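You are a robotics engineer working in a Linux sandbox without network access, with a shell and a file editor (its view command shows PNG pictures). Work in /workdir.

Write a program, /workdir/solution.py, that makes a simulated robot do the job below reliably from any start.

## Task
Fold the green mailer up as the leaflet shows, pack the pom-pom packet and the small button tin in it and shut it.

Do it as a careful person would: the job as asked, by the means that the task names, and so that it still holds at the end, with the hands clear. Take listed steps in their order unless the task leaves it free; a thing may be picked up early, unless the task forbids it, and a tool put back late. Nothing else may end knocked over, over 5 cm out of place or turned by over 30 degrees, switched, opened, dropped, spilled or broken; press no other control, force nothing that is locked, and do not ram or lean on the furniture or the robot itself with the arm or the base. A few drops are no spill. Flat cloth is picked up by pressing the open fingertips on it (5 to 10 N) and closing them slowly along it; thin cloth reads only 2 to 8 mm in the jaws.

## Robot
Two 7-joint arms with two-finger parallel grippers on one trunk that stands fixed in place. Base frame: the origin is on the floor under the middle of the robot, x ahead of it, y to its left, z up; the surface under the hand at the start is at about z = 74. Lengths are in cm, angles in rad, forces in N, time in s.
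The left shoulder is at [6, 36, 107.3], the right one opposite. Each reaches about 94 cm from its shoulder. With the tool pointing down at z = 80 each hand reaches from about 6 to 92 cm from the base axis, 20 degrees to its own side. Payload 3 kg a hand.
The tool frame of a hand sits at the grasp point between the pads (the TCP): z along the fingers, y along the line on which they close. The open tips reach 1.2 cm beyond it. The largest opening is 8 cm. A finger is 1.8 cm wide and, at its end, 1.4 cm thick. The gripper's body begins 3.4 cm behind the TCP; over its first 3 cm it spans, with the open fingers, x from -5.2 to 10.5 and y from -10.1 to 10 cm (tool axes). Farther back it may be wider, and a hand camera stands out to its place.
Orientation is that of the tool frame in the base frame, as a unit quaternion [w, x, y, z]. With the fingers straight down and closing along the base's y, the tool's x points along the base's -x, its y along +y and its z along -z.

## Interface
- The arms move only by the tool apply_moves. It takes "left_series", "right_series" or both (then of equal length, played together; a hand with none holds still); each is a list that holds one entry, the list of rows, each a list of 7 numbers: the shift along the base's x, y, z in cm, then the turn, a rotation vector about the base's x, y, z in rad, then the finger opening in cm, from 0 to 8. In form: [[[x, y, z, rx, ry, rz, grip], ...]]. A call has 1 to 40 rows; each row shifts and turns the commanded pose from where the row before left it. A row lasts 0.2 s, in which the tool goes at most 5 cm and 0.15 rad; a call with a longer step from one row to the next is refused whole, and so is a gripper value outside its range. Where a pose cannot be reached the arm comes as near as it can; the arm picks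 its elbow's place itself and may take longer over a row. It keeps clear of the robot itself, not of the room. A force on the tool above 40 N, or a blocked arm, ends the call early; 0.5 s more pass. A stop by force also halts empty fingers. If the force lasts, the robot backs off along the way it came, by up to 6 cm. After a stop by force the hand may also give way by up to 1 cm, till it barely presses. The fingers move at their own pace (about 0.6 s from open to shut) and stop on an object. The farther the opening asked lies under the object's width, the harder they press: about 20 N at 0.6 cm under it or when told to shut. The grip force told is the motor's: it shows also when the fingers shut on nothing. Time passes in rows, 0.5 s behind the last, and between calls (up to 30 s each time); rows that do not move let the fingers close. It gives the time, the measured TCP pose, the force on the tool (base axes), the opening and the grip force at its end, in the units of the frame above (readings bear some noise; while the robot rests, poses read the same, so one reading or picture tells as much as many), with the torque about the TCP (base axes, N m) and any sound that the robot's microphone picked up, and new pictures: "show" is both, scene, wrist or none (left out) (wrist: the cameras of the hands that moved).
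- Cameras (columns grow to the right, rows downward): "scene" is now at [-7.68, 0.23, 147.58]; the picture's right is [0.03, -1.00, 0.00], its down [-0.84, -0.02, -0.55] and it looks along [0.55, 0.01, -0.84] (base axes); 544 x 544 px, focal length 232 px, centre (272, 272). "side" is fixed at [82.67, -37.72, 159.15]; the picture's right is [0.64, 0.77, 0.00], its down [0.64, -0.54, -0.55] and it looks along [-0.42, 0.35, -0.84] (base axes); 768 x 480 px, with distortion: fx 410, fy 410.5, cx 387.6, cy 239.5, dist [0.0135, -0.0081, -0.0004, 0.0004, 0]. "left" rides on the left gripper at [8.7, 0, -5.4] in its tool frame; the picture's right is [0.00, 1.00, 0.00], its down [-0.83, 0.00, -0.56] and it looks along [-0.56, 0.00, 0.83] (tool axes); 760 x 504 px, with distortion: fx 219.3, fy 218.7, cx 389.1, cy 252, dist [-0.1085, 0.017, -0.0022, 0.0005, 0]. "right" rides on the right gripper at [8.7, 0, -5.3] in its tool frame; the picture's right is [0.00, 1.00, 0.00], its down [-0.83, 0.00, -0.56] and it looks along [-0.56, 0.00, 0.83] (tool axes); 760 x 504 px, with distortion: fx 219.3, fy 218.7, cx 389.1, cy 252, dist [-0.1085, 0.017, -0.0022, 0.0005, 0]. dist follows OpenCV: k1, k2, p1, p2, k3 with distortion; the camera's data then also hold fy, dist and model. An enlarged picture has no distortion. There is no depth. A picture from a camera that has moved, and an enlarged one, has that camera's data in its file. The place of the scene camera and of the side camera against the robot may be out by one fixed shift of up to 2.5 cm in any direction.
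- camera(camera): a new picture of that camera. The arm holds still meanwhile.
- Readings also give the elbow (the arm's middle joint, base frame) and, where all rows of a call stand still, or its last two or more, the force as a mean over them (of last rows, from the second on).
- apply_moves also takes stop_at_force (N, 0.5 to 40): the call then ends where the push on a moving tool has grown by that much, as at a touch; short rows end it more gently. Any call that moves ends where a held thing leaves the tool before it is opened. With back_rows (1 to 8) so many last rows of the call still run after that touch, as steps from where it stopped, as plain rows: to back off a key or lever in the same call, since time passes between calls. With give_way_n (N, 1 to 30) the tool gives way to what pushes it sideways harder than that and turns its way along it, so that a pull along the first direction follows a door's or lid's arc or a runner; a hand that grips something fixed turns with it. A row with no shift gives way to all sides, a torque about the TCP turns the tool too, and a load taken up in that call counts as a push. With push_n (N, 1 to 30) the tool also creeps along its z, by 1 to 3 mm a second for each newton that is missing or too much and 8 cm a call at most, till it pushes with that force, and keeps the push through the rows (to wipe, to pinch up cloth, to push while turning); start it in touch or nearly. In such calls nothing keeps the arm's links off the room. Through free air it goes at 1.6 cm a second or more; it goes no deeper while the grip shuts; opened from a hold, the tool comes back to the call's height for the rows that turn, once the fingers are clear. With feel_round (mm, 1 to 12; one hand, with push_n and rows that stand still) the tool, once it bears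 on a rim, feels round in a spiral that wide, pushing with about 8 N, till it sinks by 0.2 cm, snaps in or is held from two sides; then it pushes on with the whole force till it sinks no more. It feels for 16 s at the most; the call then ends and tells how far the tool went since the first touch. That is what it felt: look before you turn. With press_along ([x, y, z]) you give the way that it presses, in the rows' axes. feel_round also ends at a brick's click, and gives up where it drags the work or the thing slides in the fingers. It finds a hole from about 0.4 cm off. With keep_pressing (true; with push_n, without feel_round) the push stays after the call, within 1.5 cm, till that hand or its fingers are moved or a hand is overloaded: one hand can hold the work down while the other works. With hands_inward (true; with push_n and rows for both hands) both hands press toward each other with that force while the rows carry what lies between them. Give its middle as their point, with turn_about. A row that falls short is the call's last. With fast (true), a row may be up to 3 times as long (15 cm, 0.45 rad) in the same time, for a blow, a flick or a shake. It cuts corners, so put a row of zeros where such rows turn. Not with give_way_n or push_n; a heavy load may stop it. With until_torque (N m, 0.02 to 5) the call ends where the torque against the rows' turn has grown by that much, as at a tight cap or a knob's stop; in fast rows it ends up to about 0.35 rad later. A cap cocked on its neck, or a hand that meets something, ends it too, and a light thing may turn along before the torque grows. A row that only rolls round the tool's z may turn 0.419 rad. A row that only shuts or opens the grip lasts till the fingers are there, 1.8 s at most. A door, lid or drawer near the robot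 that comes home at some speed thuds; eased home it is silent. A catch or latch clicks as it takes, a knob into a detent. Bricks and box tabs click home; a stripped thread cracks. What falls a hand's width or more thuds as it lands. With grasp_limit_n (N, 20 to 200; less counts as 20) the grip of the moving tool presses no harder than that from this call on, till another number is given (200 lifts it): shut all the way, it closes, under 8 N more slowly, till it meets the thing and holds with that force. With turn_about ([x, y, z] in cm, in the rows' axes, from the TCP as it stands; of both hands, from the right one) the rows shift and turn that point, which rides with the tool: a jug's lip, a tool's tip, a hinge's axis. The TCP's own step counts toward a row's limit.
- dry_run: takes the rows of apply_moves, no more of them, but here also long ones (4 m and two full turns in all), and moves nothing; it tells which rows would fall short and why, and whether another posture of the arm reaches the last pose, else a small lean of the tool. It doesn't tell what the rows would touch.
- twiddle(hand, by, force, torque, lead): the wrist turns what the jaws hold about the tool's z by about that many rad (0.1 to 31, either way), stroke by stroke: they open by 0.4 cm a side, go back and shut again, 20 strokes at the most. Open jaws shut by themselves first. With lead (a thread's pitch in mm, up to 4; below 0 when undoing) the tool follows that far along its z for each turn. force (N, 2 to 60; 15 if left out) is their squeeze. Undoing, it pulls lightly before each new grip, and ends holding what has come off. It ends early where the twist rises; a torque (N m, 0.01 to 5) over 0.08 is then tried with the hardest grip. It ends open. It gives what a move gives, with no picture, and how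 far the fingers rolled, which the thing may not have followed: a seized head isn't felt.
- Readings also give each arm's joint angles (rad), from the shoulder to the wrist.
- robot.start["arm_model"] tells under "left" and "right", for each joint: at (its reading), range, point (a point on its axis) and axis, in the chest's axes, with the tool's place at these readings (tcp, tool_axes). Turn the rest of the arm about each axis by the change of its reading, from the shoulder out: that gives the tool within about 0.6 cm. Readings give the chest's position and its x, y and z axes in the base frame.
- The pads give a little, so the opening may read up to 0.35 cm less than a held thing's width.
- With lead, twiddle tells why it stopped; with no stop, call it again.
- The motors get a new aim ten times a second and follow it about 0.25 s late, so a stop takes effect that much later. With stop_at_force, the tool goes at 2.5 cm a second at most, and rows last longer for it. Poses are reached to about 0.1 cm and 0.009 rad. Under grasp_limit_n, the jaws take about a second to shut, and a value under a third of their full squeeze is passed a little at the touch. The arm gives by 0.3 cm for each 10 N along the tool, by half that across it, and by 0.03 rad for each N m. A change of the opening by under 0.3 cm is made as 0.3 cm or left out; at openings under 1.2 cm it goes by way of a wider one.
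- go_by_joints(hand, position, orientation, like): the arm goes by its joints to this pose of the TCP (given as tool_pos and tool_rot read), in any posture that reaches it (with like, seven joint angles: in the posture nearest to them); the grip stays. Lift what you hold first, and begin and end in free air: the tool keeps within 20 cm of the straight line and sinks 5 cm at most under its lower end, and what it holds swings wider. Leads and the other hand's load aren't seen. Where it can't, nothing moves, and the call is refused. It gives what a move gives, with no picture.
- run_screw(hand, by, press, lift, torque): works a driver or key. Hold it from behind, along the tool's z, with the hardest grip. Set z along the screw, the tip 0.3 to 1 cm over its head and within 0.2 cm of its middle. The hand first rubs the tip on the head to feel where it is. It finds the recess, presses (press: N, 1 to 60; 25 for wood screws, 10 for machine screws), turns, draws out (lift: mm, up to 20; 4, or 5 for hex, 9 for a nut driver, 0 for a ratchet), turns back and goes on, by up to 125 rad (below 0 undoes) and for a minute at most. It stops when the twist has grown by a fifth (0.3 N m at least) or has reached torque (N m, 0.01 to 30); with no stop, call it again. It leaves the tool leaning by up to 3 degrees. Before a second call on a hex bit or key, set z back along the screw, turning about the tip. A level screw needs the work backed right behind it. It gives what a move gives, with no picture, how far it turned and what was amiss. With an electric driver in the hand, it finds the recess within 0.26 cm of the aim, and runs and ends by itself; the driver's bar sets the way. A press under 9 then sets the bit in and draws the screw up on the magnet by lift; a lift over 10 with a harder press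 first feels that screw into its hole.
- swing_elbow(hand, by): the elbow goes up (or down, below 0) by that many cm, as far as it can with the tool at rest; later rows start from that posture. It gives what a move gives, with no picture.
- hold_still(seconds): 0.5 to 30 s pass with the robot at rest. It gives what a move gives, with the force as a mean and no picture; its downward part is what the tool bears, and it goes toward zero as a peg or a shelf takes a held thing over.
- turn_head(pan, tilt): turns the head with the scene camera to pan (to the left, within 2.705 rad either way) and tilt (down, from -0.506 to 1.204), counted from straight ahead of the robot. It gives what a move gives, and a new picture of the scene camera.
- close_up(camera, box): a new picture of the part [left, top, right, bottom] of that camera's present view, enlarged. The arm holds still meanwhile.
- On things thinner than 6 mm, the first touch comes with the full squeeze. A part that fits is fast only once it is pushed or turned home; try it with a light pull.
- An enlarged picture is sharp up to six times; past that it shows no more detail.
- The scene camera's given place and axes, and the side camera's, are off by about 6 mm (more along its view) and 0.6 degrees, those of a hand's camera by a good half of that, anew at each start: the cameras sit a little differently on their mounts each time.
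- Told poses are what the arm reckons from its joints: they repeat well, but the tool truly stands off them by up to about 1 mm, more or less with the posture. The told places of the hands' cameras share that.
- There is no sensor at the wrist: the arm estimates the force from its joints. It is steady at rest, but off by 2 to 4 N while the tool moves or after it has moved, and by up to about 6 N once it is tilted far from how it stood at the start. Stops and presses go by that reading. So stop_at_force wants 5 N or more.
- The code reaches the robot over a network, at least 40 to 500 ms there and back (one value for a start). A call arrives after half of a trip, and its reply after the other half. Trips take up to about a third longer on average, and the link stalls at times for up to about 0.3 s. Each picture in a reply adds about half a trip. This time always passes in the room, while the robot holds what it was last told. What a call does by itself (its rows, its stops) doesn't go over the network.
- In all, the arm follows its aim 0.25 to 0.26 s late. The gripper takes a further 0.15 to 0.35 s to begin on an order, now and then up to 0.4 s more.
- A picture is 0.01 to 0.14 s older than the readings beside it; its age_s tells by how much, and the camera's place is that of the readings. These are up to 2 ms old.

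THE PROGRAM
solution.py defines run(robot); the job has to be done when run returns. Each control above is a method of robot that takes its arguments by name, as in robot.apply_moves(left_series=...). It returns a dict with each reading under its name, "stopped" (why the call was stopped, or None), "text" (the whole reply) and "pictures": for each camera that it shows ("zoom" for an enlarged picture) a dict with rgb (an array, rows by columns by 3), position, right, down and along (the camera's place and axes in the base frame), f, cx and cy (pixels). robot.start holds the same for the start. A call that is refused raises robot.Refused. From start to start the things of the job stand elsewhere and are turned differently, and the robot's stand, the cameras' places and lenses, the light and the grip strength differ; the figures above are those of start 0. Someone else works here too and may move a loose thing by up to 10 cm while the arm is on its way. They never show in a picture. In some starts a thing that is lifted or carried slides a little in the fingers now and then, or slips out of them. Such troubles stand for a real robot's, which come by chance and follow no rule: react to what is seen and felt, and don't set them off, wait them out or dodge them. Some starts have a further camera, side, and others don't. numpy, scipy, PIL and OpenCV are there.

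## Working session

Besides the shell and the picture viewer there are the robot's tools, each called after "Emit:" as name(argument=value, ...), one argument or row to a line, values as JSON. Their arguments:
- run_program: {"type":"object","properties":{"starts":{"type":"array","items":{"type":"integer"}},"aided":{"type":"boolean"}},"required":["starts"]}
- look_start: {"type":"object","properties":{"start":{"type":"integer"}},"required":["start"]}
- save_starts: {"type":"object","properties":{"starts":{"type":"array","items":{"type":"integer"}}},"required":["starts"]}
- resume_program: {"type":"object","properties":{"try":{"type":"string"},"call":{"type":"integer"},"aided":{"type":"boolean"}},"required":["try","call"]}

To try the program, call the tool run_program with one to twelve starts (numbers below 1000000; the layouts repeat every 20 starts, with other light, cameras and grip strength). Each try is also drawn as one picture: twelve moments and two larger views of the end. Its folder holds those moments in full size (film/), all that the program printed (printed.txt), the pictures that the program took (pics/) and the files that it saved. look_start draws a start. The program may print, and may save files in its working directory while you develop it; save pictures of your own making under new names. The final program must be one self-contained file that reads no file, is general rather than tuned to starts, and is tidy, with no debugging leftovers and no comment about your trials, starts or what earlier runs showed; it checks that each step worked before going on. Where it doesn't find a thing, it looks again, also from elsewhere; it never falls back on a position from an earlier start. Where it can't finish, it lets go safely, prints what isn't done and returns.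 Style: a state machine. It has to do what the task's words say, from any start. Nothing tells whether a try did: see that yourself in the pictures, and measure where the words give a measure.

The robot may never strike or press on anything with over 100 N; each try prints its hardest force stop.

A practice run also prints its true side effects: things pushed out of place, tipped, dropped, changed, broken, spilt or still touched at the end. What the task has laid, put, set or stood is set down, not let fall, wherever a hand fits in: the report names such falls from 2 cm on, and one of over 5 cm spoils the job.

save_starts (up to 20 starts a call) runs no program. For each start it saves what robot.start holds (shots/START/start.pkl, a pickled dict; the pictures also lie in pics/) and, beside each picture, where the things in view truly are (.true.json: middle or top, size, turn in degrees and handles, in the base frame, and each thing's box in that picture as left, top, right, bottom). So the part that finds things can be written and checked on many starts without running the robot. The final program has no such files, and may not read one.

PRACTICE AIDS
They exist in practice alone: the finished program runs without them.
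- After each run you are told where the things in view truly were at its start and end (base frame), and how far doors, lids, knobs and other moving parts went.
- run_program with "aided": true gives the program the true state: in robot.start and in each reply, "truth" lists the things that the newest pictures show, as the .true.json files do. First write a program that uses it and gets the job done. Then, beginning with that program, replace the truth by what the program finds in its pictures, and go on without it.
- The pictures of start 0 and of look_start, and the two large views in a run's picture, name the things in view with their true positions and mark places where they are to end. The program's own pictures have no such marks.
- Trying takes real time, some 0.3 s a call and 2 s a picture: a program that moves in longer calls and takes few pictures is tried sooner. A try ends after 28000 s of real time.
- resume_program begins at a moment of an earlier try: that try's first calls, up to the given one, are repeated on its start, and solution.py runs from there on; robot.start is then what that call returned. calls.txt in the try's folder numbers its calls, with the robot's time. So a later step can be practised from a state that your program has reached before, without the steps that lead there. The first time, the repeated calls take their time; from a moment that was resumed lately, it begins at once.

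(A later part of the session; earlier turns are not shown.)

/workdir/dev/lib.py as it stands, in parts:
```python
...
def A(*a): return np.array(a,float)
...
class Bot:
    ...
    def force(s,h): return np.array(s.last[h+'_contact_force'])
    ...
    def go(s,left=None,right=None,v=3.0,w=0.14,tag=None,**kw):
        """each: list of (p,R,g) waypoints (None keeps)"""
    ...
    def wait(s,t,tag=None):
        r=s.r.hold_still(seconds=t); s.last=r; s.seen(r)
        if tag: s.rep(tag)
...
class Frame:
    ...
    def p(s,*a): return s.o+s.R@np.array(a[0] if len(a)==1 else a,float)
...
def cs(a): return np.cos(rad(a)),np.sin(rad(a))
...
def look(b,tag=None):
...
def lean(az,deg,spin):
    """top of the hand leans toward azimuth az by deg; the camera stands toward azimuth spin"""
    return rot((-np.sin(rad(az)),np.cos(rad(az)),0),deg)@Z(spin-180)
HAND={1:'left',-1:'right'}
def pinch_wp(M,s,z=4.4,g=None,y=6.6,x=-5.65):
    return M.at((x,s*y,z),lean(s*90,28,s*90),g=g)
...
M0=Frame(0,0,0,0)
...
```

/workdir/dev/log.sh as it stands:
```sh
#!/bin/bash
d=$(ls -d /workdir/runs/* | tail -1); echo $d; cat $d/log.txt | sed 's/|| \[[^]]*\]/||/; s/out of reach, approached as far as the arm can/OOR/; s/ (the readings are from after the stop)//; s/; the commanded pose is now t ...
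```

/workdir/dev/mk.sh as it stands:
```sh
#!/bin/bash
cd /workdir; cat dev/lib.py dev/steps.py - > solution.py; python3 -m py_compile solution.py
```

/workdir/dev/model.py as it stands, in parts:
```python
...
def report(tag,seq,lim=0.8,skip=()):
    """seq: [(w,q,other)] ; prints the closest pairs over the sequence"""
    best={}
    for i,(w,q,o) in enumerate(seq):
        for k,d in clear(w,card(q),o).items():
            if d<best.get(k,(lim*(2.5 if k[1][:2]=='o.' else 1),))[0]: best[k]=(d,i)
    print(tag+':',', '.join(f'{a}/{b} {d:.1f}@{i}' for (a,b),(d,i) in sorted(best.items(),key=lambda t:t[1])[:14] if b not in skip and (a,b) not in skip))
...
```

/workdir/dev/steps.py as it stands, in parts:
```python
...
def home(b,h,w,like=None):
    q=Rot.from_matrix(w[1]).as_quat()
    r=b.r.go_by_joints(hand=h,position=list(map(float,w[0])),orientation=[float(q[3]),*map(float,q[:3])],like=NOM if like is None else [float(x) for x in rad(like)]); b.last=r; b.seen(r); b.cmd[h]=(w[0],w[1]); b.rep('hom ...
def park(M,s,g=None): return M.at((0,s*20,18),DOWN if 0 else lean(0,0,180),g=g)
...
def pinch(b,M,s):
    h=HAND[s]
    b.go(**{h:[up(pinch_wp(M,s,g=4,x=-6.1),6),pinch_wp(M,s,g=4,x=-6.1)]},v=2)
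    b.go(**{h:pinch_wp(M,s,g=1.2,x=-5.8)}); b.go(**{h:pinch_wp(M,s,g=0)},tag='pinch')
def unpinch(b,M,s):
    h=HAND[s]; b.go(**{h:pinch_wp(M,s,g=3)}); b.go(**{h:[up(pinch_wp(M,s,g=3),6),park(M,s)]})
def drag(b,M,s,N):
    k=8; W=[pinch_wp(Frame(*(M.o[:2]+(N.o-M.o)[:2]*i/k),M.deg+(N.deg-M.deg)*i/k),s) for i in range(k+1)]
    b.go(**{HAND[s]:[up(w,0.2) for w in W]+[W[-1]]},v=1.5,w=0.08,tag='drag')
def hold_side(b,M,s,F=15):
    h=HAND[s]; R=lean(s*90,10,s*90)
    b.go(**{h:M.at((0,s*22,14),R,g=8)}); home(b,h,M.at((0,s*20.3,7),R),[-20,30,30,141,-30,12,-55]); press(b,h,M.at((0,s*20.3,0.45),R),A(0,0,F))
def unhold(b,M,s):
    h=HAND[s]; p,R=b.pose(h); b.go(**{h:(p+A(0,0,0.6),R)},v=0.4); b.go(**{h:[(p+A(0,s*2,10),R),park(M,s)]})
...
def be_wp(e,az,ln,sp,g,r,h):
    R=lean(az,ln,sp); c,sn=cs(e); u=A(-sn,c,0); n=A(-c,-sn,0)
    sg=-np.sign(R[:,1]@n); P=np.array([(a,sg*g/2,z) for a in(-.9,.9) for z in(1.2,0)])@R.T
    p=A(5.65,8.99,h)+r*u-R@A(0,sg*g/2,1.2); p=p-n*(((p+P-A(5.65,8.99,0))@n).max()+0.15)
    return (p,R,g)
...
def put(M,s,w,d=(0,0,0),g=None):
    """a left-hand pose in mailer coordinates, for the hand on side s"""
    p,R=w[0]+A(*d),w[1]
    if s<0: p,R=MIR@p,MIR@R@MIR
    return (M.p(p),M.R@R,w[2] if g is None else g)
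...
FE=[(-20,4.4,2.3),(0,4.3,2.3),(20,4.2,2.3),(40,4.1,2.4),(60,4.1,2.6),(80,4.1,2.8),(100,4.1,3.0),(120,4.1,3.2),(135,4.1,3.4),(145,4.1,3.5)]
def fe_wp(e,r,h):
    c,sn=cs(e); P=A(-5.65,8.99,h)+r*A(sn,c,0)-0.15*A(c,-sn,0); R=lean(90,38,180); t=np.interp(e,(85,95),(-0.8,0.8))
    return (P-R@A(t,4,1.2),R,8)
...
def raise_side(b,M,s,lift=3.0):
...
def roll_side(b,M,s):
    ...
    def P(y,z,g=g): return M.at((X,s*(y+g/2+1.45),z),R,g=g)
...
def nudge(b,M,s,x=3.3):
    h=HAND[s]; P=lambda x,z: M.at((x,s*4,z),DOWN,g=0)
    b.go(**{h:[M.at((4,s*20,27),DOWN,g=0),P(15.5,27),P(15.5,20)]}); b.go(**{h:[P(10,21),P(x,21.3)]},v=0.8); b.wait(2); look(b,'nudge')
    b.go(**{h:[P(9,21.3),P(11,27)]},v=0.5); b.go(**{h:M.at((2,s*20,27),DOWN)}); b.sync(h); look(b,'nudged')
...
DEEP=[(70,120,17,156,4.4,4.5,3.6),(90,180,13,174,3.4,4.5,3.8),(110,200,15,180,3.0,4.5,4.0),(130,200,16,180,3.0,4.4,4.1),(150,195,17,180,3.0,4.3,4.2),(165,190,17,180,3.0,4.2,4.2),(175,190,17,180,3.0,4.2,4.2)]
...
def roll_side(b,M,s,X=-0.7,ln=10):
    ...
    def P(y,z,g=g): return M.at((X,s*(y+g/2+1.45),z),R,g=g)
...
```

Emit:
resume_program(
  try="036_start15",
  call=172,
  aided=true,
)

```text
start 15: the program ran to its end; ended at 551 s after 69 calls; force stops 1, the hardest at 40 N; side effects: kit mailer front is still touched; picture: runs/037_start15/film.png
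truly, at the start (base frame, cm): green mailer middle [48.0, -5.0, 74.1], turned -71.0 degrees; pom-pom packet middle [48.7, 37.9, 74.9], turned 66.0 degrees; green mailer inside top [48.4, -4.8, 74.3], turned -71.0 degrees; small button tin middle [53.1, -38.1, 74.9], turned -72.0 degrees; green mailer left lid wing middle [61.1, 10.7, 74.1], turned to 0.0 degrees (shut 90.0, open 0.0); end board middle [55.5, 50.3, 79.1], turned -90.0 degrees; green mailer right inner wall middle [54.4, -23.3, 74.1], turned to 0.0 degrees (shut 90.0, open 0.0); green mailer left back ear middle [52.5, 8.7, 74.1], turned to 0.0 degrees (shut 90.0, open 0.0); green mailer right wall top middle [53.3, -20.1, 74.1], turned to 0.0 degrees (shut 90.0, open 0.0); green mailer right outer wall middle [52.1, -16.8, 74.1], turned to -0.0 degrees (shut 90.0, open 0.0); green mailer right front ear middle [43.6, -18.7, 74.1], turned to -0.0 degrees (shut 90.0, open 0.0); green mailer left inner wall middle [41.7, 13.4, 74.1], turned to 0.0 degrees (shut 90.0, open 0.0); green mailer left wall top middle [42.8, 10.1, 74.1], turned to 0.0 degrees (shut 90.0, open 0.0); green mailer right back ear middle [60.0, -13.0, 74.1], turned to 0.0 degrees (shut 90.0, open 0.0); green mailer left outer wall middle [43.9, 6.8, 74.1], turned to -0.0 degrees (shut 90.0, open 0.0); green mailer tuck flap middle [72.3, 3.5, 74.1], turned to -0.0 degrees (shut 90.0, open 0.0)
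truly, at the end (base frame, cm): green mailer middle [51.5, 0.2, 74.2], turned -90.0 degrees; pom-pom packet middle [48.7, 37.9, 74.9], turned 66.0 degrees; green mailer inside top [51.9, 0.2, 74.3], turned -90.0 degrees; small button tin middle [53.1, -38.1, 74.9], turned -72.0 degrees; green mailer left front ear middle [45.8, 11.7, 77.2], turned to -2.4 degrees (shut 90.0, open 0.0); green mailer front wall middle [45.9, 0.2, 77.3], turned to 89.8 degrees (shut 90.0, open 0.0); green mailer left outer wall middle [51.6, 12.7, 74.2], turned to 0.4 degrees (shut 90.0, open 0.0); green mailer left wall top middle [51.6, 16.2, 74.2], turned to -0.0 degrees (shut 90.0, open 0.0); green mailer left back ear middle [58.2, 11.6, 77.1], turned to -14.7 degrees (shut 90.0, open 0.0); green mailer right lid wing middle [57.7, -10.3, 85.9], turned to 1.1 degrees (shut 90.0, open 0.0); green mailer back wall middle [57.5, 0.2, 77.3], turned to 83.4 degrees (shut 90.0, open 0.0); green mailer left lid wing middle [57.8, 10.7, 85.9], turned to -1.0 degrees (shut 90.0, open 0.0); green mailer left inner wall middle [51.6, 19.6, 74.2], turned to -0.0 degrees (shut 90.0, open 0.0); green mailer lid middle [57.7, 0.2, 85.9], turned to 8.2 degrees (shut 90.0, open 0.0); green mailer right inner wall middle [51.5, -19.1, 75.1], turned to -1.0 degrees (shut 90.0, open 0.0); green mailer right front ear middle [45.6, -11.3, 77.2], turned to -4.8 degrees (shut 90.0, open 0.0)
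truly, parts that move: green mailer left lid wing turns from 90 (shut) to 0 (open) degrees: 0 at the start, -1.8 to 1.5 on the way, -1 at the end; green mailer right inner wall turns from 90 (shut) to 0 (open) degrees: 0 at the start, -1 to 9.4 on the way, -1 at the end; green mailer left back ear turns from 90 (shut) to 0 (open) degrees: 0 at the start, -42.6 to 0 on the way, -14.7 at the end; green mailer right wall top turns from 90 (shut) to 0 (open) degrees: 0 at the start, 0 to 15.1 on the way, 15.1 at the end; green mailer right outer wall turns from 90 (shut) to 0 (open) degrees: -0 at the start, -0 to 4.7 on the way, -0 at the end; green mailer right front ear turns from 90 (shut) to 0 (open) degrees: -0 at the start, -5.6 to -0 on the way, -4.8 at the end; green mailer left inner wall turns from 90 (shut) to 0 (open) degrees: 0 at the start, 0 to 0.3 on the way, -0 at the end; green mailer left wall top turns from 90 (shut) to 0 (open) degrees: 0 at the start, -0.3 to 0 on the way, -0 at the end
```

```bash
cd /workdir; dev/log.sh
```

```text
/workdir/runs/037_start15
<start> [51.63  2.34] -29.2 || -119 0 Rw=1 tuck=1 lid=9 front=83 back~=76 Rbe=-14 Lfe=-2
[pinch] t=406 |l F=0,-0,0 g=0.27 || -119 0 Rw=1 lid=9 back=76 front=90 Lbe=-14 Rbe=-14 Lfe=-2 Rfe=-4
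[drag] t=408 |l F=1,1,1 g=0.27 || -90 0 Rw=1 lid=9 back=76 front=89 Lbe=-14 Lfe=-2 Rfe=-4
<dragged> [51.47  0.1 ] -0.1 || -90 0 Rw=1 lid=9 back=76 front=90 Lbe=-14 Lfe=-2 Rfe=-4
<nudge> [51.47  0.1 ] -0.1 || -90 0 Lw=-1 Rw=1 tuck=2 lid=10 back=91 front=90 Lbe=-14 Lfe=-2 Rfe=-4
<nudged> [51.47  0.1 ] -0.1 || -90 0 Lw=-1 Rw=1 tuck=2 lid=10 back=88 front=90 Lbe=-14 Lfe=-2 Rfe=-4
[150] t=436 |r F=0,2,-0 || -90 0 Rw=1 lid=10 back=83 front=90 Lbe=-14 Rbe=-14 Lfe=-2 Rfe=-4
[165] t=438 |r F=0,2,0 || -90 0 Rw=1 lid=10 back=79 front=90 Lbe=-14 Rbe=-14 Lfe=-2 Rfe=-4
[175] t=439 |r F=-1,1,-1 || -90 0 Rw=1 lid=10 back=76 front=89 Lbe=-14 Rbe=-14 Lfe=-2 Rfe=-4
[held] t=445 |l F=-0,-0,0 g=0.27 |r F=-1,0,-1 || -90 0 Rw=1 lid=10 back=76 front=90 Lbe=-15 Rbe=-14 Lfe=-2 Rfe=-4
<deep> [51.53  0.12] 0.1 || -90 0 Lw=-1 Rw=1 lid=10 back=76 front=90 Lbe=-15 Lfe=-2 Rfe=-4
<nudge> [51.47  0.1 ] -0.1 || -90 0 Lw=-2 Rw=1 tuck=3 lid=11 back=91 front=90 Lbe=-15 Lfe=-2 Rfe=-4
<nudged> [51.47  0.12] -0.1 || -90 0 Lw=-1 Rw=1 tuck=1 lid=10 back=88 front=90 Lbe=-15 Lfe=-2 Rfe=-4
[lifted] t=476 |l F=-1,0,-2 g=0.27 |r F=-1,1,-2 || -90 15 Lw=-1 back=85 front=74 Lbe=-15 Rbe=-14 Lfe=-2 Rfe=-4
[hook] t=478 |r F=-1,-1,-2 || -90 15 Lw=-1 back=85 front=75 Lbe=-15 Rbe=-14 Lfe=-2 Rfe=-4 Ro=1
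[down] t=481 |l F=0,1,6 g=0.27 |r F=0,-2,-3 || -90 0 Lw=-1 back=84 front=90 Lbe=-15 Rbe=-14 Lfe=-2 Rfe=-6 Ro=5 Rt=10 Ri=9
[50] t=485 |r F=-0,-1,-1 || -90 0 Lw=-1 Rw=1 front=90 back~=84 Lbe=-15 Rbe=-14 Lfe=-2 Rfe=-5 Rt=15 Ri=-1
[90] t=489 |r F=1,-0,1 || -90 0 Lw=-1 Rw=1 tuck=1 lid=10 back=84 front=90 Lbe=-15 Lfe=-2 Rfe=-5
[held] t=493 |l F=-0,0,6 g=0.27 |r F=1,0,0 || -90 0 Lw=-1 Rw=1 tuck=1 lid=10 back=84 front=90 Lbe=-15 Lfe=-2 Rfe=-5
<raised> [51.53  0.2 ] 0.1 || -90 0 Lw=-1 Rw=1 lid=10 back=84 front=90 Lbe=-15 Lfe=-2 Rfe=-5 Ri=-1
<nudge> [51.46  0.17] -0.3 || -90 0 Lw=-2 Rw=1 tuck=2 lid=11 back=91 front=90 Lbe=-15 Lfe=-2 Rfe=-5
<nudged> [51.53  0.2 ] 0.1 || -90 0 Lw=-2 Rw=1 tuck=2 lid=11 back=91 front=90 Lbe=-15 Lfe=-2 Rfe=-5
[90] t=523 |r F=-1,2,-1 || -90 0 Lw=-1 Rw=1 back=91 front=90 Lbe=-15 Rbe=-14 Lfe=-2 Rfe=-5 Rt=15
[roll50] t=526 |r ERR=[ 0.04 -0.13  0.22] 0d F=-1,-3,5 || -90 0 Lw=-1 Rw=1 tuck=1 lid=11 front=90 back~=91 Lbe=-15 Rbe=-14 Lfe=-2 Rfe=-5
[roll90] t=528 |r F=-1,2,1 || -90 0 Rw=1 lid=8 back=83 front=90 Lbe=-15 Rbe=-14 Lfe=-2 Rfe=-5 Rt=15
[down] t=531 |r F=0,0,0 || -90 0 Rw=1 back=83 front=90 Lbe=-15 Rbe=-14 Lfe=-2 Rfe=-5 Rt=15 Ri=-1
[g3.3] t=532 |r F=-1,0,1 || -90 0 Rw=1 back=83 front=90 Lbe=-15 Rbe=-14 Lfe=-2 Rfe=-5 Rt=15 Ri=-1
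[g2.3] t=534 |r F=-0,1,-0 || -90 0 Rw=1 back=83 front=90 Lbe=-15 Rbe=-14 Lfe=-2 Rfe=-5 Rt=15 Ri=-1
[g1.3] t=536 |r F=-1,1,0 || -90 0 Rw=1 back=83 front=90 Lbe=-15 Rbe=-14 Lfe=-2 Rfe=-5 Rt=15 Ri=-1
[z2.3] t=537 |r F=0,1,2 || -90 0 Rw=1 back=83 front=90 Lbe=-15 Rbe=-14 Lfe=-2 Rfe=-5 Rt=15 Ri=-1
[z2.0] t=538 |r F=-0,1,1 || -90 0 Rw=1 back=83 front=90 Lbe=-15 Rbe=-14 Lfe=-2 Rfe=-5 Rt=15 Ri=-1
[z1.8] t=539 |r F=-1,1,0 || -90 0 Rw=1 back=83 front=90 Lbe=-15 Rbe=-14 Lfe=-2 Rfe=-5 Rt=15 Ri=-1
[z1.6] t=540 |r F=-1,1,-0 || -90 0 Rw=1 back=83 front=90 Lbe=-15 Rbe=-14 Lfe=-2 Rfe=-5 Rt=15 Ri=-1
[z1.4] t=541 |r F=-1,2,2 || -90 0 Rw=1 back=83 front=90 Lbe=-15 Rbe=-14 Lfe=-2 Rfe=-5 Rt=15 Ri=-1
[z1.2] t=542 |r F=1,3,1 || -90 0 Rw=1 back=83 front=90 Lbe=-15 Rbe=-14 Lfe=-2 Rfe=-5 Rt=15 Ri=-1
[shut] t=547 |l F=1,-1,7 g=0.27 |r F=0,2,1 || -90 0 Rw=1 back=83 front=90 Lbe=-15 Rbe=-14 Lfe=-2 Rfe=-5 Rt=15 Ri=-1
[open] t=549 |r F=0,2,0 || -90 0 Rw=1 back=83 front=90 Lbe=-15 Rbe=-14 Lfe=-2 Rfe=-5 Rt=15 Ri=-1
<side done> [51.54  0.2 ] -0.2 || -90 0 Lw=-1 Rw=1 lid=8 back=83 front=90 Lbe=-15 Lfe=-2 Rfe=-5 Ri=-1
```

```bash
cd /workdir
cat >> dev/steps.py <<'E'
BE=BE[:6]+DEEP[2:]
def stage(b,M,s,w,like,far=(-4,28,24)):
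    h=HAND[s]; p=M.p(far[0],s*far[1],far[2]); b.go(**{h:(p,None,w[2])},tag='far' if b.joints else None); home(b,h,(p,w[1]),like)
def pinch2(b,M,s):
    stage(b,M,s,pinch_wp(M,s,g=4),[-30,30,40,140,-30,20,-40],far=(-7,22,20)); pinch(b,M,s)
def ears(b,M,s):
    h=HAND[s]; K=[be_wp(*k) for k in BE]; P=lambda w,d=(0,0,0),g=None: put(M,s,w,d,g)
    stage(b,M,s,P(K[0]),[-10,22,23,131,50,34,-122]); b.go(**{h:[P(K[0],(2.5,6,3)),P(K[0],(2.5,0,0))]})
    b.go(**{h:[P(k) for k in K[:6]]},v=0.5,w=0.08,tag='be90',show='scene'); b.go(**{h:[P(k) for k in K[6:9]]},v=0.6,w=0.1,tag='150',show='scene')
    b.go(**{h:P(K[9])},v=0.4,tag='165',show='scene'); b.go(**{h:P(K[10])},v=0.4,show='scene'); b.wait(5,'be')
    b.go(**{h:[P(k) for k in K[9:5:-1]]+[P(K[5],g=4),P(K[5],(-1,1,6),g=4)]},v=1.2)
    K=[fe_wp(*k) for k in FE]
    stage(b,M,s,P(K[0]),[10,10,10,140,80,30,-50]); b.go(**{h:[P(K[0],(-2,2,6)),P(K[0],(-2,0,0.3)),P(K[0])]},v=2)
    b.go(**{h:[P(k) for k in K[:3]]},v=0.5,w=0.1)
    b.go(**{h:[P(k) for k in K[3:]]},v=0.7,w=0.1,show='scene'); b.wait(5,'fe')
    b.go(**{h:[P(k) for k in K[8:4:-1]]},v=1.2); b.go(**{h:[P(K[5],(0,2,6)),park(M,s)]},tag='ears done')
E
dev/mk.sh <<'E'
def run(robot):
    b=Bot(robot); b.joints=True; M=look(b,'start'); pinch2(b,M,1); N=Frame(51.5,0,0); drag(b,M,1,N); unpinch(b,N,1); M=look(b,'dragged')
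    hold_side(b,M,1); ears(b,M,-1); unhold(b,M,1); M=look(b,'r'); hold_side(b,M,-1); ears(b,M,1); unhold(b,M,-1); M=look(b,'ears')
    pinch2(b,M,1); b.joints=False; nudge(b,M,-1); raise_side(b,M,-1); nudge(b,M,-1); roll_side(b,M,-1)
E
```

```text
(no output)
```

Emit:
resume_program(
  try="036_start15",
  call=172,
  aided=true,
)

```text
start 15: the program ran to its end; ended at 671 s after 110 calls; force stops 0; side effects: kit mailer front is still touched; kit mailer right inner is still touched; picture: runs/038_start15/film.png
truly, at the start (base frame, cm): green mailer middle [48.0, -5.0, 74.1], turned -71.0 degrees; pom-pom packet middle [48.7, 37.9, 74.9], turned 66.0 degrees; green mailer inside top [48.4, -4.8, 74.3], turned -71.0 degrees; small button tin middle [53.1, -38.1, 74.9], turned -72.0 degrees; green mailer left lid wing middle [61.1, 10.7, 74.1], turned to 0.0 degrees (shut 90.0, open 0.0); end board middle [55.5, 50.3, 79.1], turned -90.0 degrees; green mailer right inner wall middle [54.4, -23.3, 74.1], turned to 0.0 degrees (shut 90.0, open 0.0); green mailer left back ear middle [52.5, 8.7, 74.1], turned to 0.0 degrees (shut 90.0, open 0.0); green mailer right wall top middle [53.3, -20.1, 74.1], turned to 0.0 degrees (shut 90.0, open 0.0); green mailer right outer wall middle [52.1, -16.8, 74.1], turned to -0.0 degrees (shut 90.0, open 0.0); green mailer right front ear middle [43.6, -18.7, 74.1], turned to -0.0 degrees (shut 90.0, open 0.0); green mailer left inner wall middle [41.7, 13.4, 74.1], turned to 0.0 degrees (shut 90.0, open 0.0); green mailer left wall top middle [42.8, 10.1, 74.1], turned to 0.0 degrees (shut 90.0, open 0.0); green mailer right back ear middle [60.0, -13.0, 74.1], turned to 0.0 degrees (shut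 90.0, open 0.0); green mailer left outer wall middle [43.9, 6.8, 74.1], turned to -0.0 degrees (shut 90.0, open 0.0); green mailer tuck flap middle [72.3, 3.5, 74.1], turned to -0.0 degrees (shut 90.0, open 0.0)
truly, at the end (base frame, cm): green mailer middle [51.5, 0.1, 74.1], turned -91.0 degrees; pom-pom packet middle [48.7, 37.9, 74.9], turned 66.0 degrees; green mailer inside top [51.9, 0.1, 74.3], turned -91.0 degrees; small button tin middle [53.1, -38.1, 74.9], turned -72.0 degrees; green mailer right wall top middle [51.4, -10.0, 80.7], turned to 33.4 degrees (shut 90.0, open 0.0); green mailer right inner wall middle [51.4, -6.8, 80.3], turned to 77.5 degrees (shut 90.0, open 0.0); green mailer left front ear middle [48.4, 9.6, 77.2], turned to 80.3 degrees (shut 90.0, open 0.0); green mailer right outer wall middle [51.4, -9.7, 77.3], turned to 81.9 degrees (shut 90.0, open 0.0); green mailer right front ear middle [48.2, -8.9, 77.2], turned to 89.0 degrees (shut 90.0, open 0.0); green mailer right back ear middle [55.9, -9.1, 77.9], turned to 85.8 degrees (shut 90.0, open 0.0); green mailer front wall middle [45.8, 0.2, 77.3], turned to 90.1 degrees (shut 90.0, open 0.0); green mailer right lid wing middle [59.0, -9.5, 85.8], turned to 55.8 degrees (shut 90.0, open 0.0); green mailer left outer wall middle [51.6, 12.6, 74.2], turned to 0.3 degrees (shut 90.0, open 0.0); green mailer left back ear middle [56.1, 9.0, 77.9], turned to 90.4 degrees (shut 90.0, open 0.0); green mailer left wall top middle [51.7, 16.1, 74.2], turned to -0.1 degrees (shut 90.0, open 0.0); green mailer back wall middle [58.4, 0.0, 77.1], turned to 67.2 degrees (shut 90.0, open 0.0)
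truly, parts that move: green mailer left lid wing turns from 90 (shut) to 0 (open) degrees: 0 at the start, -1.3 to 0.6 on the way, -1.3 at the end; green mailer right inner wall turns from 90 (shut) to 0 (open) degrees: 0 at the start, 0 to 110.1 on the way, 77.5 at the end; green mailer left back ear turns from 90 (shut) to 0 (open) degrees: 0 at the start, -14.8 to 154.3 on the way, 90.4 at the end; green mailer right wall top turns from 90 (shut) to 0 (open) degrees: 0 at the start, -0.2 to 61.9 on the way, 33.4 at the end; green mailer right outer wall turns from 90 (shut) to 0 (open) degrees: -0 at the start, -0.2 to 90.4 on the way, 81.9 at the end; green mailer right front ear turns from 90 (shut) to 0 (open) degrees: -0 at the start, -4.3 to 137.8 on the way, 89 at the end; green mailer left inner wall turns from 90 (shut) to 0 (open) degrees: 0 at the start, 0 to 0.2 on the way, 0.1 at the end; green mailer left wall top turns from 90 (shut) to 0 (open) degrees: 0 at the start, -0.1 to 0 on the way, -0.1 at the end
```

```bash
cd /workdir; sed -i 's/| cut -c1-230/| sed -E "s\/ (Lw|Rw|tuck)=-?[0-2]\\b\/\/g" | cut -c1-200/' dev/log.sh; dev/log.sh
```

```text
/workdir/runs/038_start15
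<start> [51.63  2.34] -29.2 || -119 0 lid=9 front=83 back~=76 Rbe=-14 Lfe=-2
[far] t=396 |l F=-0,-1,-0 lq=[9,5,2,133,0,41,18] || -119 0 lid=9 back~=76 front~=83 Rbe=-14 Lfe=-2
[home] t=400 |l F=0,-1,-0 lq=[-71,60,84,123,-37,64,-84] || -119 0 lid=9 back~=76 front~=83 Rbe=-14 Lfe=-2
[pinch] t=405 |l F=-0,-0,0 g=0.27 lq=[-48,63,63,129,-50,39,-70] || -119 0 lid=9 back=75 front=90 Lbe=-14 Rbe=-14 Lfe=-2 Rfe=-4
[drag] t=408 |l F=0,0,1 g=0.27 lq=[-34,47,50,139,-62,7,-24] || -90 0 lid=9 back=76 front=90 Lbe=-14 Lfe=-2 Rfe=-4
<dragged> [51.5   0.13] 0.0 || -90 0 back~=76 front~=83 Lbe=-14 Rbe=-14 Lfe=-2 Rfe=-4
[home] t=418 |l F=-0,-0,-1 lq=[-32,24,44,141,-21,19,-61] || -90 0 back~=76 front~=83 Lbe=-14 Rbe=-14 Lfe=-2 Rfe=-4
  press [-4.  0. 13.] [-1.  0. 13.] [-2.  0. 15.] moved [-0.08 -0.02 -0.46]
[far] t=426 |r F=-0,1,-1 rq=[-27,-17,39,148,15,46,-6] || -90 0 lid=9 back=76 front=83 Lbe=-14 Lfe=-2 Rfe=-4
[home] t=429 |r F=-1,-0,-1 rq=[0,-12,1,148,37,50,-111] || -90 0 lid=9 back=76 front=83 Lbe=-14 Lfe=-2 Rfe=-4
[be90] t=438 |r F=-1,-0,1 rq=[70,33,-30,131,39,11,0] || -90 2 back=84 front=83 Lbe=-14 Rbe=89 Lfe=-2 Rfe=-4 Lo=2
[150] t=441 |r F=-1,0,-0 rq=[80,41,-39,125,35,15,16] || -90 1 lid=9 back=74 front=83 Lbe=-14 Rbe=138 Lfe=-2 Rfe=-4 Lo=1
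[165] t=442 |r F=-1,1,1 rq=[77,41,-37,123,36,15,14] || -90 0 lid=9 back=69 front=83 Lbe=-14 Rbe=147 Lfe=-2 Rfe=-4
[be] t=449 |l ERR=[0.09 0.03 0.46] 0d F=-1,0,14 |r F=-2,2,-0 lq=[-20,33,29,138,-30,12,-55] rq=[77,42,-38,122,38,16,13] || -90 0 lid=9 back=69 front=83 Lbe=-14 Rbe=156 Lfe=-2 Rfe=-4
[far] t=455 |r F=0,0,0 rq=[145,27,-129,156,33,33,-18] || -90 0 lid=9 back=71 front=83 Lbe=-14 Lfe=-2 Rfe=-4
[home] t=460 |r F=-2,-0,0 rq=[-9,-11,8,147,49,56,-35] || -90 0 lid=9 back=71 front=83 Lbe=-14 Lfe=-2 Rfe=-4
[fe] t=477 |l ERR=[0.12 0.04 0.46] 0d F=-0,-0,14 |r F=1,-1,-1 lq=[-20,33,29,138,-30,12,-55] rq=[13,26,21,129,80,22,-44] || -90 0 lid=9 back=71 front=74 Lbe=-14 Rbe=92 Lfe=-2 Rfe=138
[ears done] t=481 |r F=-1,2,-1 rq=[13,1,5,139,0,38,19] || -90 0 back~=71 front~=74 Lbe=-14 Rbe=92 Lfe=-2 Rfe=80
<r> [51.5   0.13] 0.0 || -90 0 back~=71 front~=74 Lbe=-14 Rbe=92 Lfe=-2 Rfe=80
[home] t=491 |r F=-1,0,-0 rq=[-32,24,44,141,-21,19,-61] || -90 0 back~=71 front~=74 Lbe=-14 Rbe=92 Lfe=-2 Rfe=80
  press [-1. -1. 10.] [-1. -1. 12.] [ 1. -1. 12.] moved [-0.01 -0.02 -0.61]
[far] t=500 |l F=2,-0,-0 lq=[-26,-17,37,148,14,46,0] || -90 0 lid=9 back=71 front=75 Rbe=92 Lfe=-2 Rfe=80
[home] t=503 |l F=-1,0,-0 lq=[2,-12,0,148,37,50,-111] || -90 0 lid=9 back=71 front=75 Rbe=92 Lfe=-2 Rfe=80
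[be90] t=512 |l F=2,1,-1 lq=[70,33,-30,131,39,11,0] || -90 3 back=83 front=75 Lbe=88 Rbe=92 Lfe=-2 Rfe=80 Ro=2
[150] t=515 |l F=-0,2,-2 lq=[79,40,-39,125,36,15,15] || -90 1 lid=8 back=72 front=75 Lbe=137 Rbe=92 Lfe=-2 Rfe=80 Ro=1
[165] t=516 |l F=-1,1,-0 lq=[78,41,-37,124,36,15,14] || -90 0 lid=8 back=68 front=75 Lbe=147 Rbe=92 Lfe=-2 Rfe=80
[be] t=523 |l F=-1,1,-0 |r ERR=[0.07 0.03 0.6 ] 0d F=-1,0,15 lq=[77,41,-37,122,36,15,14] rq=[-19,33,29,138,-29,12,-55] || -90 0 lid=8 back=67 front=75 Lbe=154 Rbe=92 Lfe=-2 Rfe=80
[far] t=529 |l F=0,-1,-1 lq=[145,27,-129,156,33,33,-18] || -90 0 lid=8 back=71 front=75 Rbe=92 Lfe=-2 Rfe=80
[home] t=534 |l F=1,-1,-0 lq=[-9,-11,7,147,49,56,-35] || -90 0 lid=8 back=71 front=75 Rbe=92 Lfe=-2 Rfe=80
[fe] t=551 |l F=2,1,-0 |r ERR=[0.1  0.02 0.6 ] 0d F=-1,-0,15 lq=[12,26,21,130,80,22,-45] rq=[-19,33,29,138,-29,12,-55] || -90 0 lid=8 back=71 front=74 Lbe=91 Rbe=92 Lfe=138 Rfe=80
[ears done] t=555 |l F=1,-2,0 lq=[13,1,5,140,0,38,19] || -90 0 back~=71 front~=74 Lbe=91 Rbe=92 Lfe=80 Rfe=80
<ears> [51.6   0.13] 0.0 || -90 0 back~=71 front~=74 Lbe=91 Rbe=92 Lfe=80 Rfe=80
[far] t=562 |l F=2,-0,-1 lq=[13,-11,5,153,2,37,17] || -90 0 back~=71 front~=74 Rbe=92 Lfe=80 Rfe=80
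[home] t=568 |l F=1,0,-2 lq=[-91,74,92,152,-63,54,-37] || -90 0 back~=71 front~=74 Rbe=92 Lfe=80 Rfe=80
[pinch] t=574 |l F=-1,-0,-1 g=0.27 lq=[-53,75,66,136,-89,35,-13] || -90 0 lid=8 back=73 front=90 Lbe=90 Rbe=92 Lfe=80 Rfe=80
<nudge> [51.54  0.32] -0.2 || -90 0 lid=10 back=91 front=90 Lbe=90 Lfe=80 Rfe=80
<nudged> [51.64  0.35] 0.3 || -90 0 lid=10 back=89 front=90 Lbe=90 Rbe=92 Lfe=80 Rfe=80
[lifted] t=600 |l F=0,-0,-3 g=0.27 |r F=-1,0,-1 || -90 15 back=86 front=75 Lbe=90 Rbe=92 Lfe=80 Rfe=80
[hook] t=602 |r F=-1,-2,-1 || -90 15 back=86 front=75 Lbe=90 Rbe=92 Lfe=80 Rfe=80
[down] t=604 |l F=-0,-0,7 g=0.27 |r F=1,-0,-1 || -90 0 back=85 front=90 Lbe=90 Rbe=92 Lfe=80 Rfe=80 Ro=10 Rt=5 Ri=4
[50] t=608 |r F=-1,-1,-1 || -89 0 front=89 back~=85 Lbe=90 Rbe=92 Lfe=80 Rfe=84 Ro=38 Rt=11 Ri=10
[90] t=612 |r F=-2,-1,-0 || -90 0 lid=10 front=90 back~=85 Lbe=90 Lfe=80 Rfe=89 Ro=83 Rt=7 Ri=6
[held] t=617 |l F=1,1,6 g=0.27 |r F=-2,-1,0 || -90 0 lid=10 front=90 back~=85 Lbe=90 Lfe=80 Rfe=89 Ro=84 Rt=7 Ri=6
<raised> [51.73  0.4 ] 0.1 || -90 0 back=85 front=90 Lbe=90 Lfe=80 Rfe=86 Rt=1 Ri=1
<nudge> [51.64  0.3 ] -0.2 || -90 0 tuck=3 lid=11 back=91 front=90 Lbe=90 Lfe=80 Rfe=86
<nudged> [51.67  0.32] -0.1 || -90 0 lid=10 back=91 front=90 Lbe=90 Rbe=92 Lfe=80 Rfe=86
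[90] t=646 |r F=1,-2,2 || -90 0 Rw=77 back=66 front=90 Lbe=90 Rbe=92 Lfe=80 Rfe=89 Lo=1 Ro=84 Rt=5 Ri=4
[roll50] t=649 |r F=-0,2,3 || -90 0 Rw=56 lid=8 front=90 back~=65 Lbe=90 Rbe=93 Lfe=80 Rfe=90 Lo=1 Ro=90 Rt=34 Ri=14
[roll90] t=652 |r F=-1,2,4 || -90 0 Rw=56 back=66 front=90 Lbe=90 Rbe=99 Lfe=80 Rfe=90 Lo=1 Ro=90 Rt=62 Ri=27
[down] t=654 |r ERR=[0.11 0.52 0.68] 1d F=-1,6,16 || -90 0 Rw=56 back=66 front=90 Lbe=90 Rbe=90 Lfe=80 Rfe=90 Lo=1 Ro=89 Rt=35 Ri=101
[g3.3] t=656 |r ERR=[0.09 0.56 0.62] 2d F=-2,9,14 g=4.13 || -90 0 Rw=56 back=66 front=90 Lbe=90 Rbe=89 Lfe=80 Rfe=90 Ro=89 Rt=30 Ri=108
[g2.3] t=658 |r ERR=[0.01 0.8  0.66] 2d F=-3,14,17 g=4.06 || -90 0 Rw=56 back=66 front=90 Lbe=90 Rbe=89 Lfe=80 Rfe=90 Ro=89 Rt=28 Ri=110
[g1.3] t=660 |r ERR=[-0.02  1.14  0.64] 2d F=-4,21,14 g=4.02 || -90 0 Rw=56 back=66 front=89 Lbe=90 Rbe=89 Lfe=80 Rfe=90 Ro=89 Rt=28 Ri=110
[z2.3] t=661 |r ERR=[-0.02  1.23  0.94] 2d F=-5,22,18 g=4.02 || -90 0 Rw=56 back=66 front=89 Lbe=90 Rbe=89 Lfe=80 Rfe=90 Ro=89 Rt=28 Ri=110
[z2.0] t=662 |r ERR=[-0.02  1.23  1.24] 2d F=-6,20,25 g=4.02 || -90 0 Rw=56 back=66 front=89 Lbe=90 Rbe=89 Lfe=80 Rfe=90 Ro=89 Rt=28 Ri=110
[shut] t=667 |l ERR=[-0.05 -0.47  0.17] 0d F=2,-14,3 g=0.27 |r ERR=[-0.01  1.22  1.24] 2d F=-6,20,25 g=4.02 || -90 0 Rw=56 back=67 front=89 Lbe=90 Rbe=89 Lfe=80 Rfe=90 Ro=89 Rt=28 Ri=110
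  NOTE open right hand OOR: row 1 (row 1: the arm can't take that pose from this posture; short by 0.0 cm and 0.07 rad)
[open] t=669 |r F=0,1,3 g=3.98 || -90 0 Rw=56 back=67 front=90 Lbe=90 Rbe=89 Lfe=80 Rfe=90 Ro=89 Rt=27 Ri=109
  STOP None stopped in row 3 (right hand): the held thing left the tool
<side done> [51.48  0.1 ] -0.7 || -91 0 Rw=56 back=67 front=90 Lbe=90 Rbe=86 Lfe=80 Rfe=89 Ro=82 Rt=33 Ri=78
```

```bash
cd /workdir; awk '$2>553 && $2<562' runs/038_start15/calls.txt; cat >> dev/steps.py <<'E'
def roll_wps(ln=15):
    R=lean(180,ln,180); tipz=1.2*cs(ln)[0]+0.7*cs(ln)[1]
    def P(y,z,g): return (A(np.interp(z,(5,10),(-1.5,-3)),y+g/2,z+tipz),R,g)
    def arc(a): c,sn=cs(a); return P(9.32+13.2*c+0.15*sn+1.45,13.2*sn-2.0,4.9)
    def roll(f,r): c,sn=cs(f); c2,s2=cs(f/2); return P(9.32-0.68*s2-r*sn+0.15*c+1.45,6.46+0.68*c2+r*c+0.15*sn,4.9)
    def fork(f,r=4.05): c,sn=cs(f); y=8.64-r*c-0.15*sn; return P(y,6.55-r*sn+0.15*c,9.5-y)
    return [arc(a) for a in range(38,91,4)],[roll(f,np.interp(f,(0,90),(4.7,5.4))) for f in range(10,91,10)],[fork(f) for f in (10,25,40,50,60,70,80)]
def roll_side(b,M,s):
    h=HAND[s]; P=lambda w,d=(0,0,0),g=None: put(M,s,w,d,g); a,r,f=roll_wps()
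    b.go(**{h:[P(a[0],(0,0,8)),P(a[0])]},v=2); b.go(**{h:[P(w) for w in a]},v=0.8,tag='90',show='scene')
    b.go(**{h:[P(w) for w in r]},v=0.6,tag='roll90',show='scene')
    for i,w in enumerate(f): b.go(**{h:P(w)},v=0.25,tag=f'fork{i}',show='scene')
    w=(A(-1.5,9,f[-1][0][2]),f[-1][1],1.0); b.go(**{h:P(w)},v=0.15,tag='g1',show='scene')
    for dz in np.arange(0.3,2,0.3):
        b.go(**{h:P(w,(0,0,-dz))},v=0.1,tag=f'dz{dz:.1f}')
        if b.force(h)[2]>18 or 'click' in b.last['text']: break
    b.go(**{h:P(w,(0,0,-dz),g=0.3)},show='both',tag='shut')
    b.go(**{h:P(w,(0,0,-dz+0.3),g=3)},tag='open'); b.go(**{h:P(w,(0,0,9),g=3)}); b.go(**{h:park(M,s)}); look(b,'side done')
E
cat > /tmp/t.py <<'E'
from kin import *
exec(open('/workdir/dev/steps.py').read())
q=dict(front=90,back=91,lid=10,Lbe=90,Rbe=90,Lfe=90,Rfe=90)
H=put(M0,-1,pinch_wp(M0,1,g=0.3))
for n,W in zip('arf',roll_wps()): report(n,[(w,q,H) for w in W],lim=1.2,skip=('Lo','Lt','Li','Lfe','Lbe'))
E
dev/py /tmp/t.py 2>&1 | tr -s ' '
dev/mk.sh <<'E'
def run(robot):
    b=Bot(robot); M=look(b,'start'); pinch2(b,M,1); nudge(b,M,-1); raise_side(b,M,-1); M=look(b); roll_side(b,M,-1)
E
```

```text
234 555.2 s apply_moves
235 556.7 s apply_moves
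236 560.5 s apply_moves
237 560.7 s camera
a: 
r: grip/tuck -0.2@7, body/o.black 1.7@8, body2/o.black 2.0@8, body2/o.grip 2.8@8
f: grip/tuck -0.4@1, grip/lid -0.0@6, body/front 1.0@6, body2/o.black 1.3@0, body/o.black 1.4@0, body2/o.grip 2.7@0
```

```bash
cd /workdir; sed -i 's/def roll_wps(ln=15)/def roll_wps(ln=19)/' dev/steps.py; dev/py /tmp/t.py 2>&1 | tr -s ' '
dev/mk.sh <<'E'
def run(robot):
    b=Bot(robot); M=look(b,'start'); pinch2(b,M,1); nudge(b,M,-1); raise_side(b,M,-1); M=look(b); roll_side(b,M,-1)
E
```

```text
a: 
r: grip/tuck 0.6@8, body/o.black 1.7@8, body2/o.black 1.8@8
f: grip/tuck 0.3@1, body/front 0.8@6, grip/lid 0.9@6, body2/o.black 1.3@0, body/o.black 1.4@0
```

Emit:
resume_program(
  try="038_start15",
  call=237,
  aided=true,
)

```text
start 15: the program ran to its end; ended at 654 s after 44 calls; force stops 0; side effects: kit mailer front is still touched; picture: runs/039_start15/film.png
truly, at the start (base frame, cm): green mailer middle [48.0, -5.0, 74.1], turned -71.0 degrees; pom-pom packet middle [48.7, 37.9, 74.9], turned 66.0 degrees; green mailer inside top [48.4, -4.8, 74.3], turned -71.0 degrees; small button tin middle [53.1, -38.1, 74.9], turned -72.0 degrees; green mailer left lid wing middle [61.1, 10.7, 74.1], turned to 0.0 degrees (shut 90.0, open 0.0); end board middle [55.5, 50.3, 79.1], turned -90.0 degrees; green mailer right inner wall middle [54.4, -23.3, 74.1], turned to 0.0 degrees (shut 90.0, open 0.0); green mailer left back ear middle [52.5, 8.7, 74.1], turned to 0.0 degrees (shut 90.0, open 0.0); green mailer right wall top middle [53.3, -20.1, 74.1], turned to 0.0 degrees (shut 90.0, open 0.0); green mailer right outer wall middle [52.1, -16.8, 74.1], turned to -0.0 degrees (shut 90.0, open 0.0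); green mailer right front ear middle [43.6, -18.7, 74.1], turned to -0.0 degrees (shut 90.0, open 0.0); green mailer left inner wall middle [41.7, 13.4, 74.1], turned to 0.0 degrees (shut 90.0, open 0.0); green mailer left wall top middle [42.8, 10.1, 74.1], turned to 0.0 degrees (shut 90.0, open 0.0); green mailer right back ear middle [60.0, -13.0, 74.1], turned to 0.0 degrees (shut 90.0, open 0.0); green mailer left outer wall middle [43.9, 6.8, 74.1], turned to -0.0 degrees (shut 90.0, open 0.0); green mailer tuck flap middle [72.3, 3.5, 74.1], turned to -0.0 degrees (shut 90.0, open 0.0)
truly, at the end (base frame, cm): green mailer middle [51.6, 0.4, 74.3], turned -90.0 degrees; pom-pom packet middle [48.7, 37.9, 74.9], turned 66.0 degrees; green mailer inside top [52.0, 0.4, 74.4], turned -90.0 degrees; small button tin middle [53.1, -38.1, 74.9], turned -72.0 degrees; green mailer left front ear middle [48.5, 9.9, 77.2], turned to 79.8 degrees (shut 90.0, open 0.0); green mailer front wall middle [46.0, 0.5, 77.4], turned to 89.8 degrees (shut 90.0, open 0.0); green mailer left back ear middle [55.0, 9.4, 77.3], turned to 90.3 degrees (shut 90.0, open 0.0); green mailer left outer wall middle [51.7, 12.9, 74.2], turned to 0.9 degrees (shut 90.0, open 0.0); green mailer left wall top middle [51.7, 16.4, 74.2], turned to -0.1 degrees (shut 90.0, open 0.0); green mailer right lid wing middle [57.1, -10.0, 86.2], turned to 1.0 degrees (shut 90.0, open 0.0); green mailer left lid wing middle [57.3, 11.0, 85.9], turned to -1.2 degrees (shut 90.0, open 0.0); green mailer back wall middle [57.5, 0.4, 77.4], turned to 85.8 degrees (shut 90.0, open 0.0); green mailer left inner wall middle [51.7, 19.8, 74.2], turned to 0.1 degrees (shut 90.0, open 0.0); green mailer lid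 middle [57.2, 0.5, 86.0], turned to 9.7 degrees (shut 90.0, open 0.0); green mailer right wall top middle [51.6, -12.7, 79.6], turned to 57.9 degrees (shut 90.0, open 0.0); green mailer right inner wall middle [51.6, -9.9, 81.4], turned to 42.4 degrees (shut 90.0, open 0.0)
truly, parts that move: green mailer left lid wing turns from 90 (shut) to 0 (open) degrees: 0 at the start, -1.3 to 0.6 on the way, -1.2 at the end; green mailer right inner wall turns from 90 (shut) to 0 (open) degrees: 0 at the start, 0 to 76.7 on the way, 42.4 at the end; green mailer left back ear turns from 90 (shut) to 0 (open) degrees: 0 at the start, -16 to 154.3 on the way, 90.3 at the end; green mailer right wall top turns from 90 (shut) to 0 (open) degrees: 0 at the start, -0.2 to 99 on the way, 57.9 at the end; green mailer right outer wall turns from 90 (shut) to 0 (open) degrees: -0 at the start, -0.2 to 90.4 on the way, 51.1 at the end; green mailer right front ear turns from 90 (shut) to 0 (open) degrees: -0 at the start, -4.3 to 138.2 on the way, 86.5 at the end; green mailer left inner wall turns from 90 (shut) to 0 (open) degrees: 0 at the start, 0 to 0.2 on the way, 0.1 at the end; green mailer left wall top turns from 90 (shut) to 0 (open) degrees: 0 at the start, -0.2 to 0 on the way, -0.1 at the end
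```

```bash
cd /workdir; dev/log.sh
```

```text
/workdir/runs/039_start15
<start> [51.57  0.13] -0.3 || -90 0 back~=71 front~=74 Lbe=91 Rbe=92 Lfe=80 Rfe=80
[pinch] t=572 |l F=-0,-2,2 g=0.27 || -90 0 lid=8 back=74 front=90 Lbe=90 Rbe=92 Lfe=80 Rfe=80
<nudge> [51.54  0.3 ] -0.2 || -90 0 lid=11 back=91 front=90 Lbe=90 Lfe=80 Rfe=80
<nudged> [51.57  0.32] -0.1 || -90 0 lid=10 back=88 front=90 Lbe=90 Rbe=92 Lfe=80 Rfe=80
[lifted] t=598 |l F=0,0,-1 g=0.27 |r F=-0,-0,-2 || -90 15 back=86 front=75 Lbe=90 Rbe=92 Lfe=80 Rfe=80
[hook] t=600 |r F=-0,-0,-1 || -90 15 back=86 front=75 Lbe=90 Rbe=92 Lfe=80 Rfe=80
[down] t=602 |l F=0,1,7 g=0.27 |r F=0,-2,-2 || -90 0 back=85 front=90 Lbe=90 Rbe=92 Lfe=80 Rfe=80 Ro=10 Rt=6 Ri=5
[50] t=606 |r F=-2,-1,2 || -89 0 front=89 back~=85 Lbe=90 Rbe=92 Lfe=80 Rfe=84 Ro=37 Rt=12 Ri=11
[90] t=610 |r F=0,-0,0 || -90 0 lid=10 front=90 back~=85 Lbe=90 Lfe=80 Rfe=89 Ro=83 Rt=7 Ri=6
[held] t=615 |l F=1,2,6 g=0.27 |r F=0,-1,0 || -90 0 lid=10 front=90 back~=85 Lbe=90 Lfe=80 Rfe=89 Ro=83 Rt=7 Ri=6
<raised> [51.64  0.4 ] -0.2 || -90 0 back=85 front=90 Lbe=90 Lfe=80 Rfe=86 Rt=1 Ri=1
[90] t=627 |r F=-2,0,2 || -90 0 back=84 front=90 Lbe=90 Rbe=92 Lfe=80 Rfe=89 Ro=87 Rt=5 Ri=5
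[roll90] t=632 |r F=-2,1,2 || -90 0 lid=10 front=90 back~=84 Lbe=90 Rbe=92 Lfe=80 Rfe=90 Ro=90 Rt=77 Ri=10
[fork0] t=633 |r F=-1,-2,1 || -90 0 lid=10 back=84 front=90 Lbe=90 Rbe=92 Lfe=80 Rfe=90 Ro=90 Rt=90 Ri=9
[fork1] t=635 |r F=-2,0,4 || -90 0 lid=10 back=85 front=90 Lbe=90 Rbe=91 Lfe=80 Rfe=90 Ro=90 Rt=94 Ri=19
[fork2] t=637 |r F=-2,-1,5 || -90 0 back=86 front=90 Lbe=90 Rbe=91 Lfe=80 Rfe=90 Ro=90 Rt=97 Ri=29
[fork3] t=639 |r F=1,2,2 || -90 0 back=86 front=90 Lbe=90 Rbe=90 Lfe=80 Rfe=90 Ro=90 Rt=98 Ri=40
[fork4] t=640 |r F=-2,2,5 || -90 0 back=86 front=90 Lbe=90 Rbe=90 Lfe=80 Rfe=90 Ro=90 Rt=99 Ri=48
  STOP fork5 stopped in row 2 (right hand): the held thing left the tool
[fork5] t=643 |r F=-3,3,6 g=2.22 || -90 0 back=86 front=90 Lbe=90 Rbe=90 Lfe=80 Rfe=90 Ro=90 Rt=99 Ri=60
[fork6] t=644 |r ERR=[0.01 0.19 0.41] 1d F=-3,2,11 g=2.07 || -90 0 back=86 front=90 Lbe=90 Rbe=90 Lfe=80 Rfe=90 Ro=89 Rt=96 Ri=65
[g1] t=646 |r ERR=[-0.02  0.42  0.41] 1d F=-1,7,8 g=1.87 || -90 0 back=86 front=90 Lbe=90 Rbe=90 Lfe=80 Rfe=89 Ro=89 Rt=89 Ri=75
[dz0.3] t=647 |r ERR=[-0.02  0.41  0.71] 1d F=-1,5,15 g=1.83 || -90 0 back=86 front=90 Lbe=90 Rbe=90 Lfe=80 Rfe=89 Ro=89 Rt=89 Ri=76
[dz0.6] t=648 |r ERR=[-0.02  0.4   1.01] 2d F=-2,4,23 g=1.83 || -90 0 back=86 front=90 Lbe=90 Rbe=90 Lfe=80 Rfe=89 Ro=89 Rt=88 Ri=76
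[shut] t=649 |r ERR=[-0.02  0.4   1.01] 2d F=-2,4,23 g=1.83 || -90 0 back=86 front=90 Lbe=90 Rbe=90 Lfe=80 Rfe=89 Ro=89 Rt=88 Ri=77
[open] t=651 |r F=-3,3,8 || -90 0 back=86 front=90 Lbe=90 Rbe=89 Lfe=80 Rfe=89 Ro=89 Rt=90 Ri=74
<side done> [51.64  0.4 ] -0.2 || -90 1 lid=10 back=86 front=90 Lbe=90 Lfe=80 Lo=1 Rt=58 Ri=42
```

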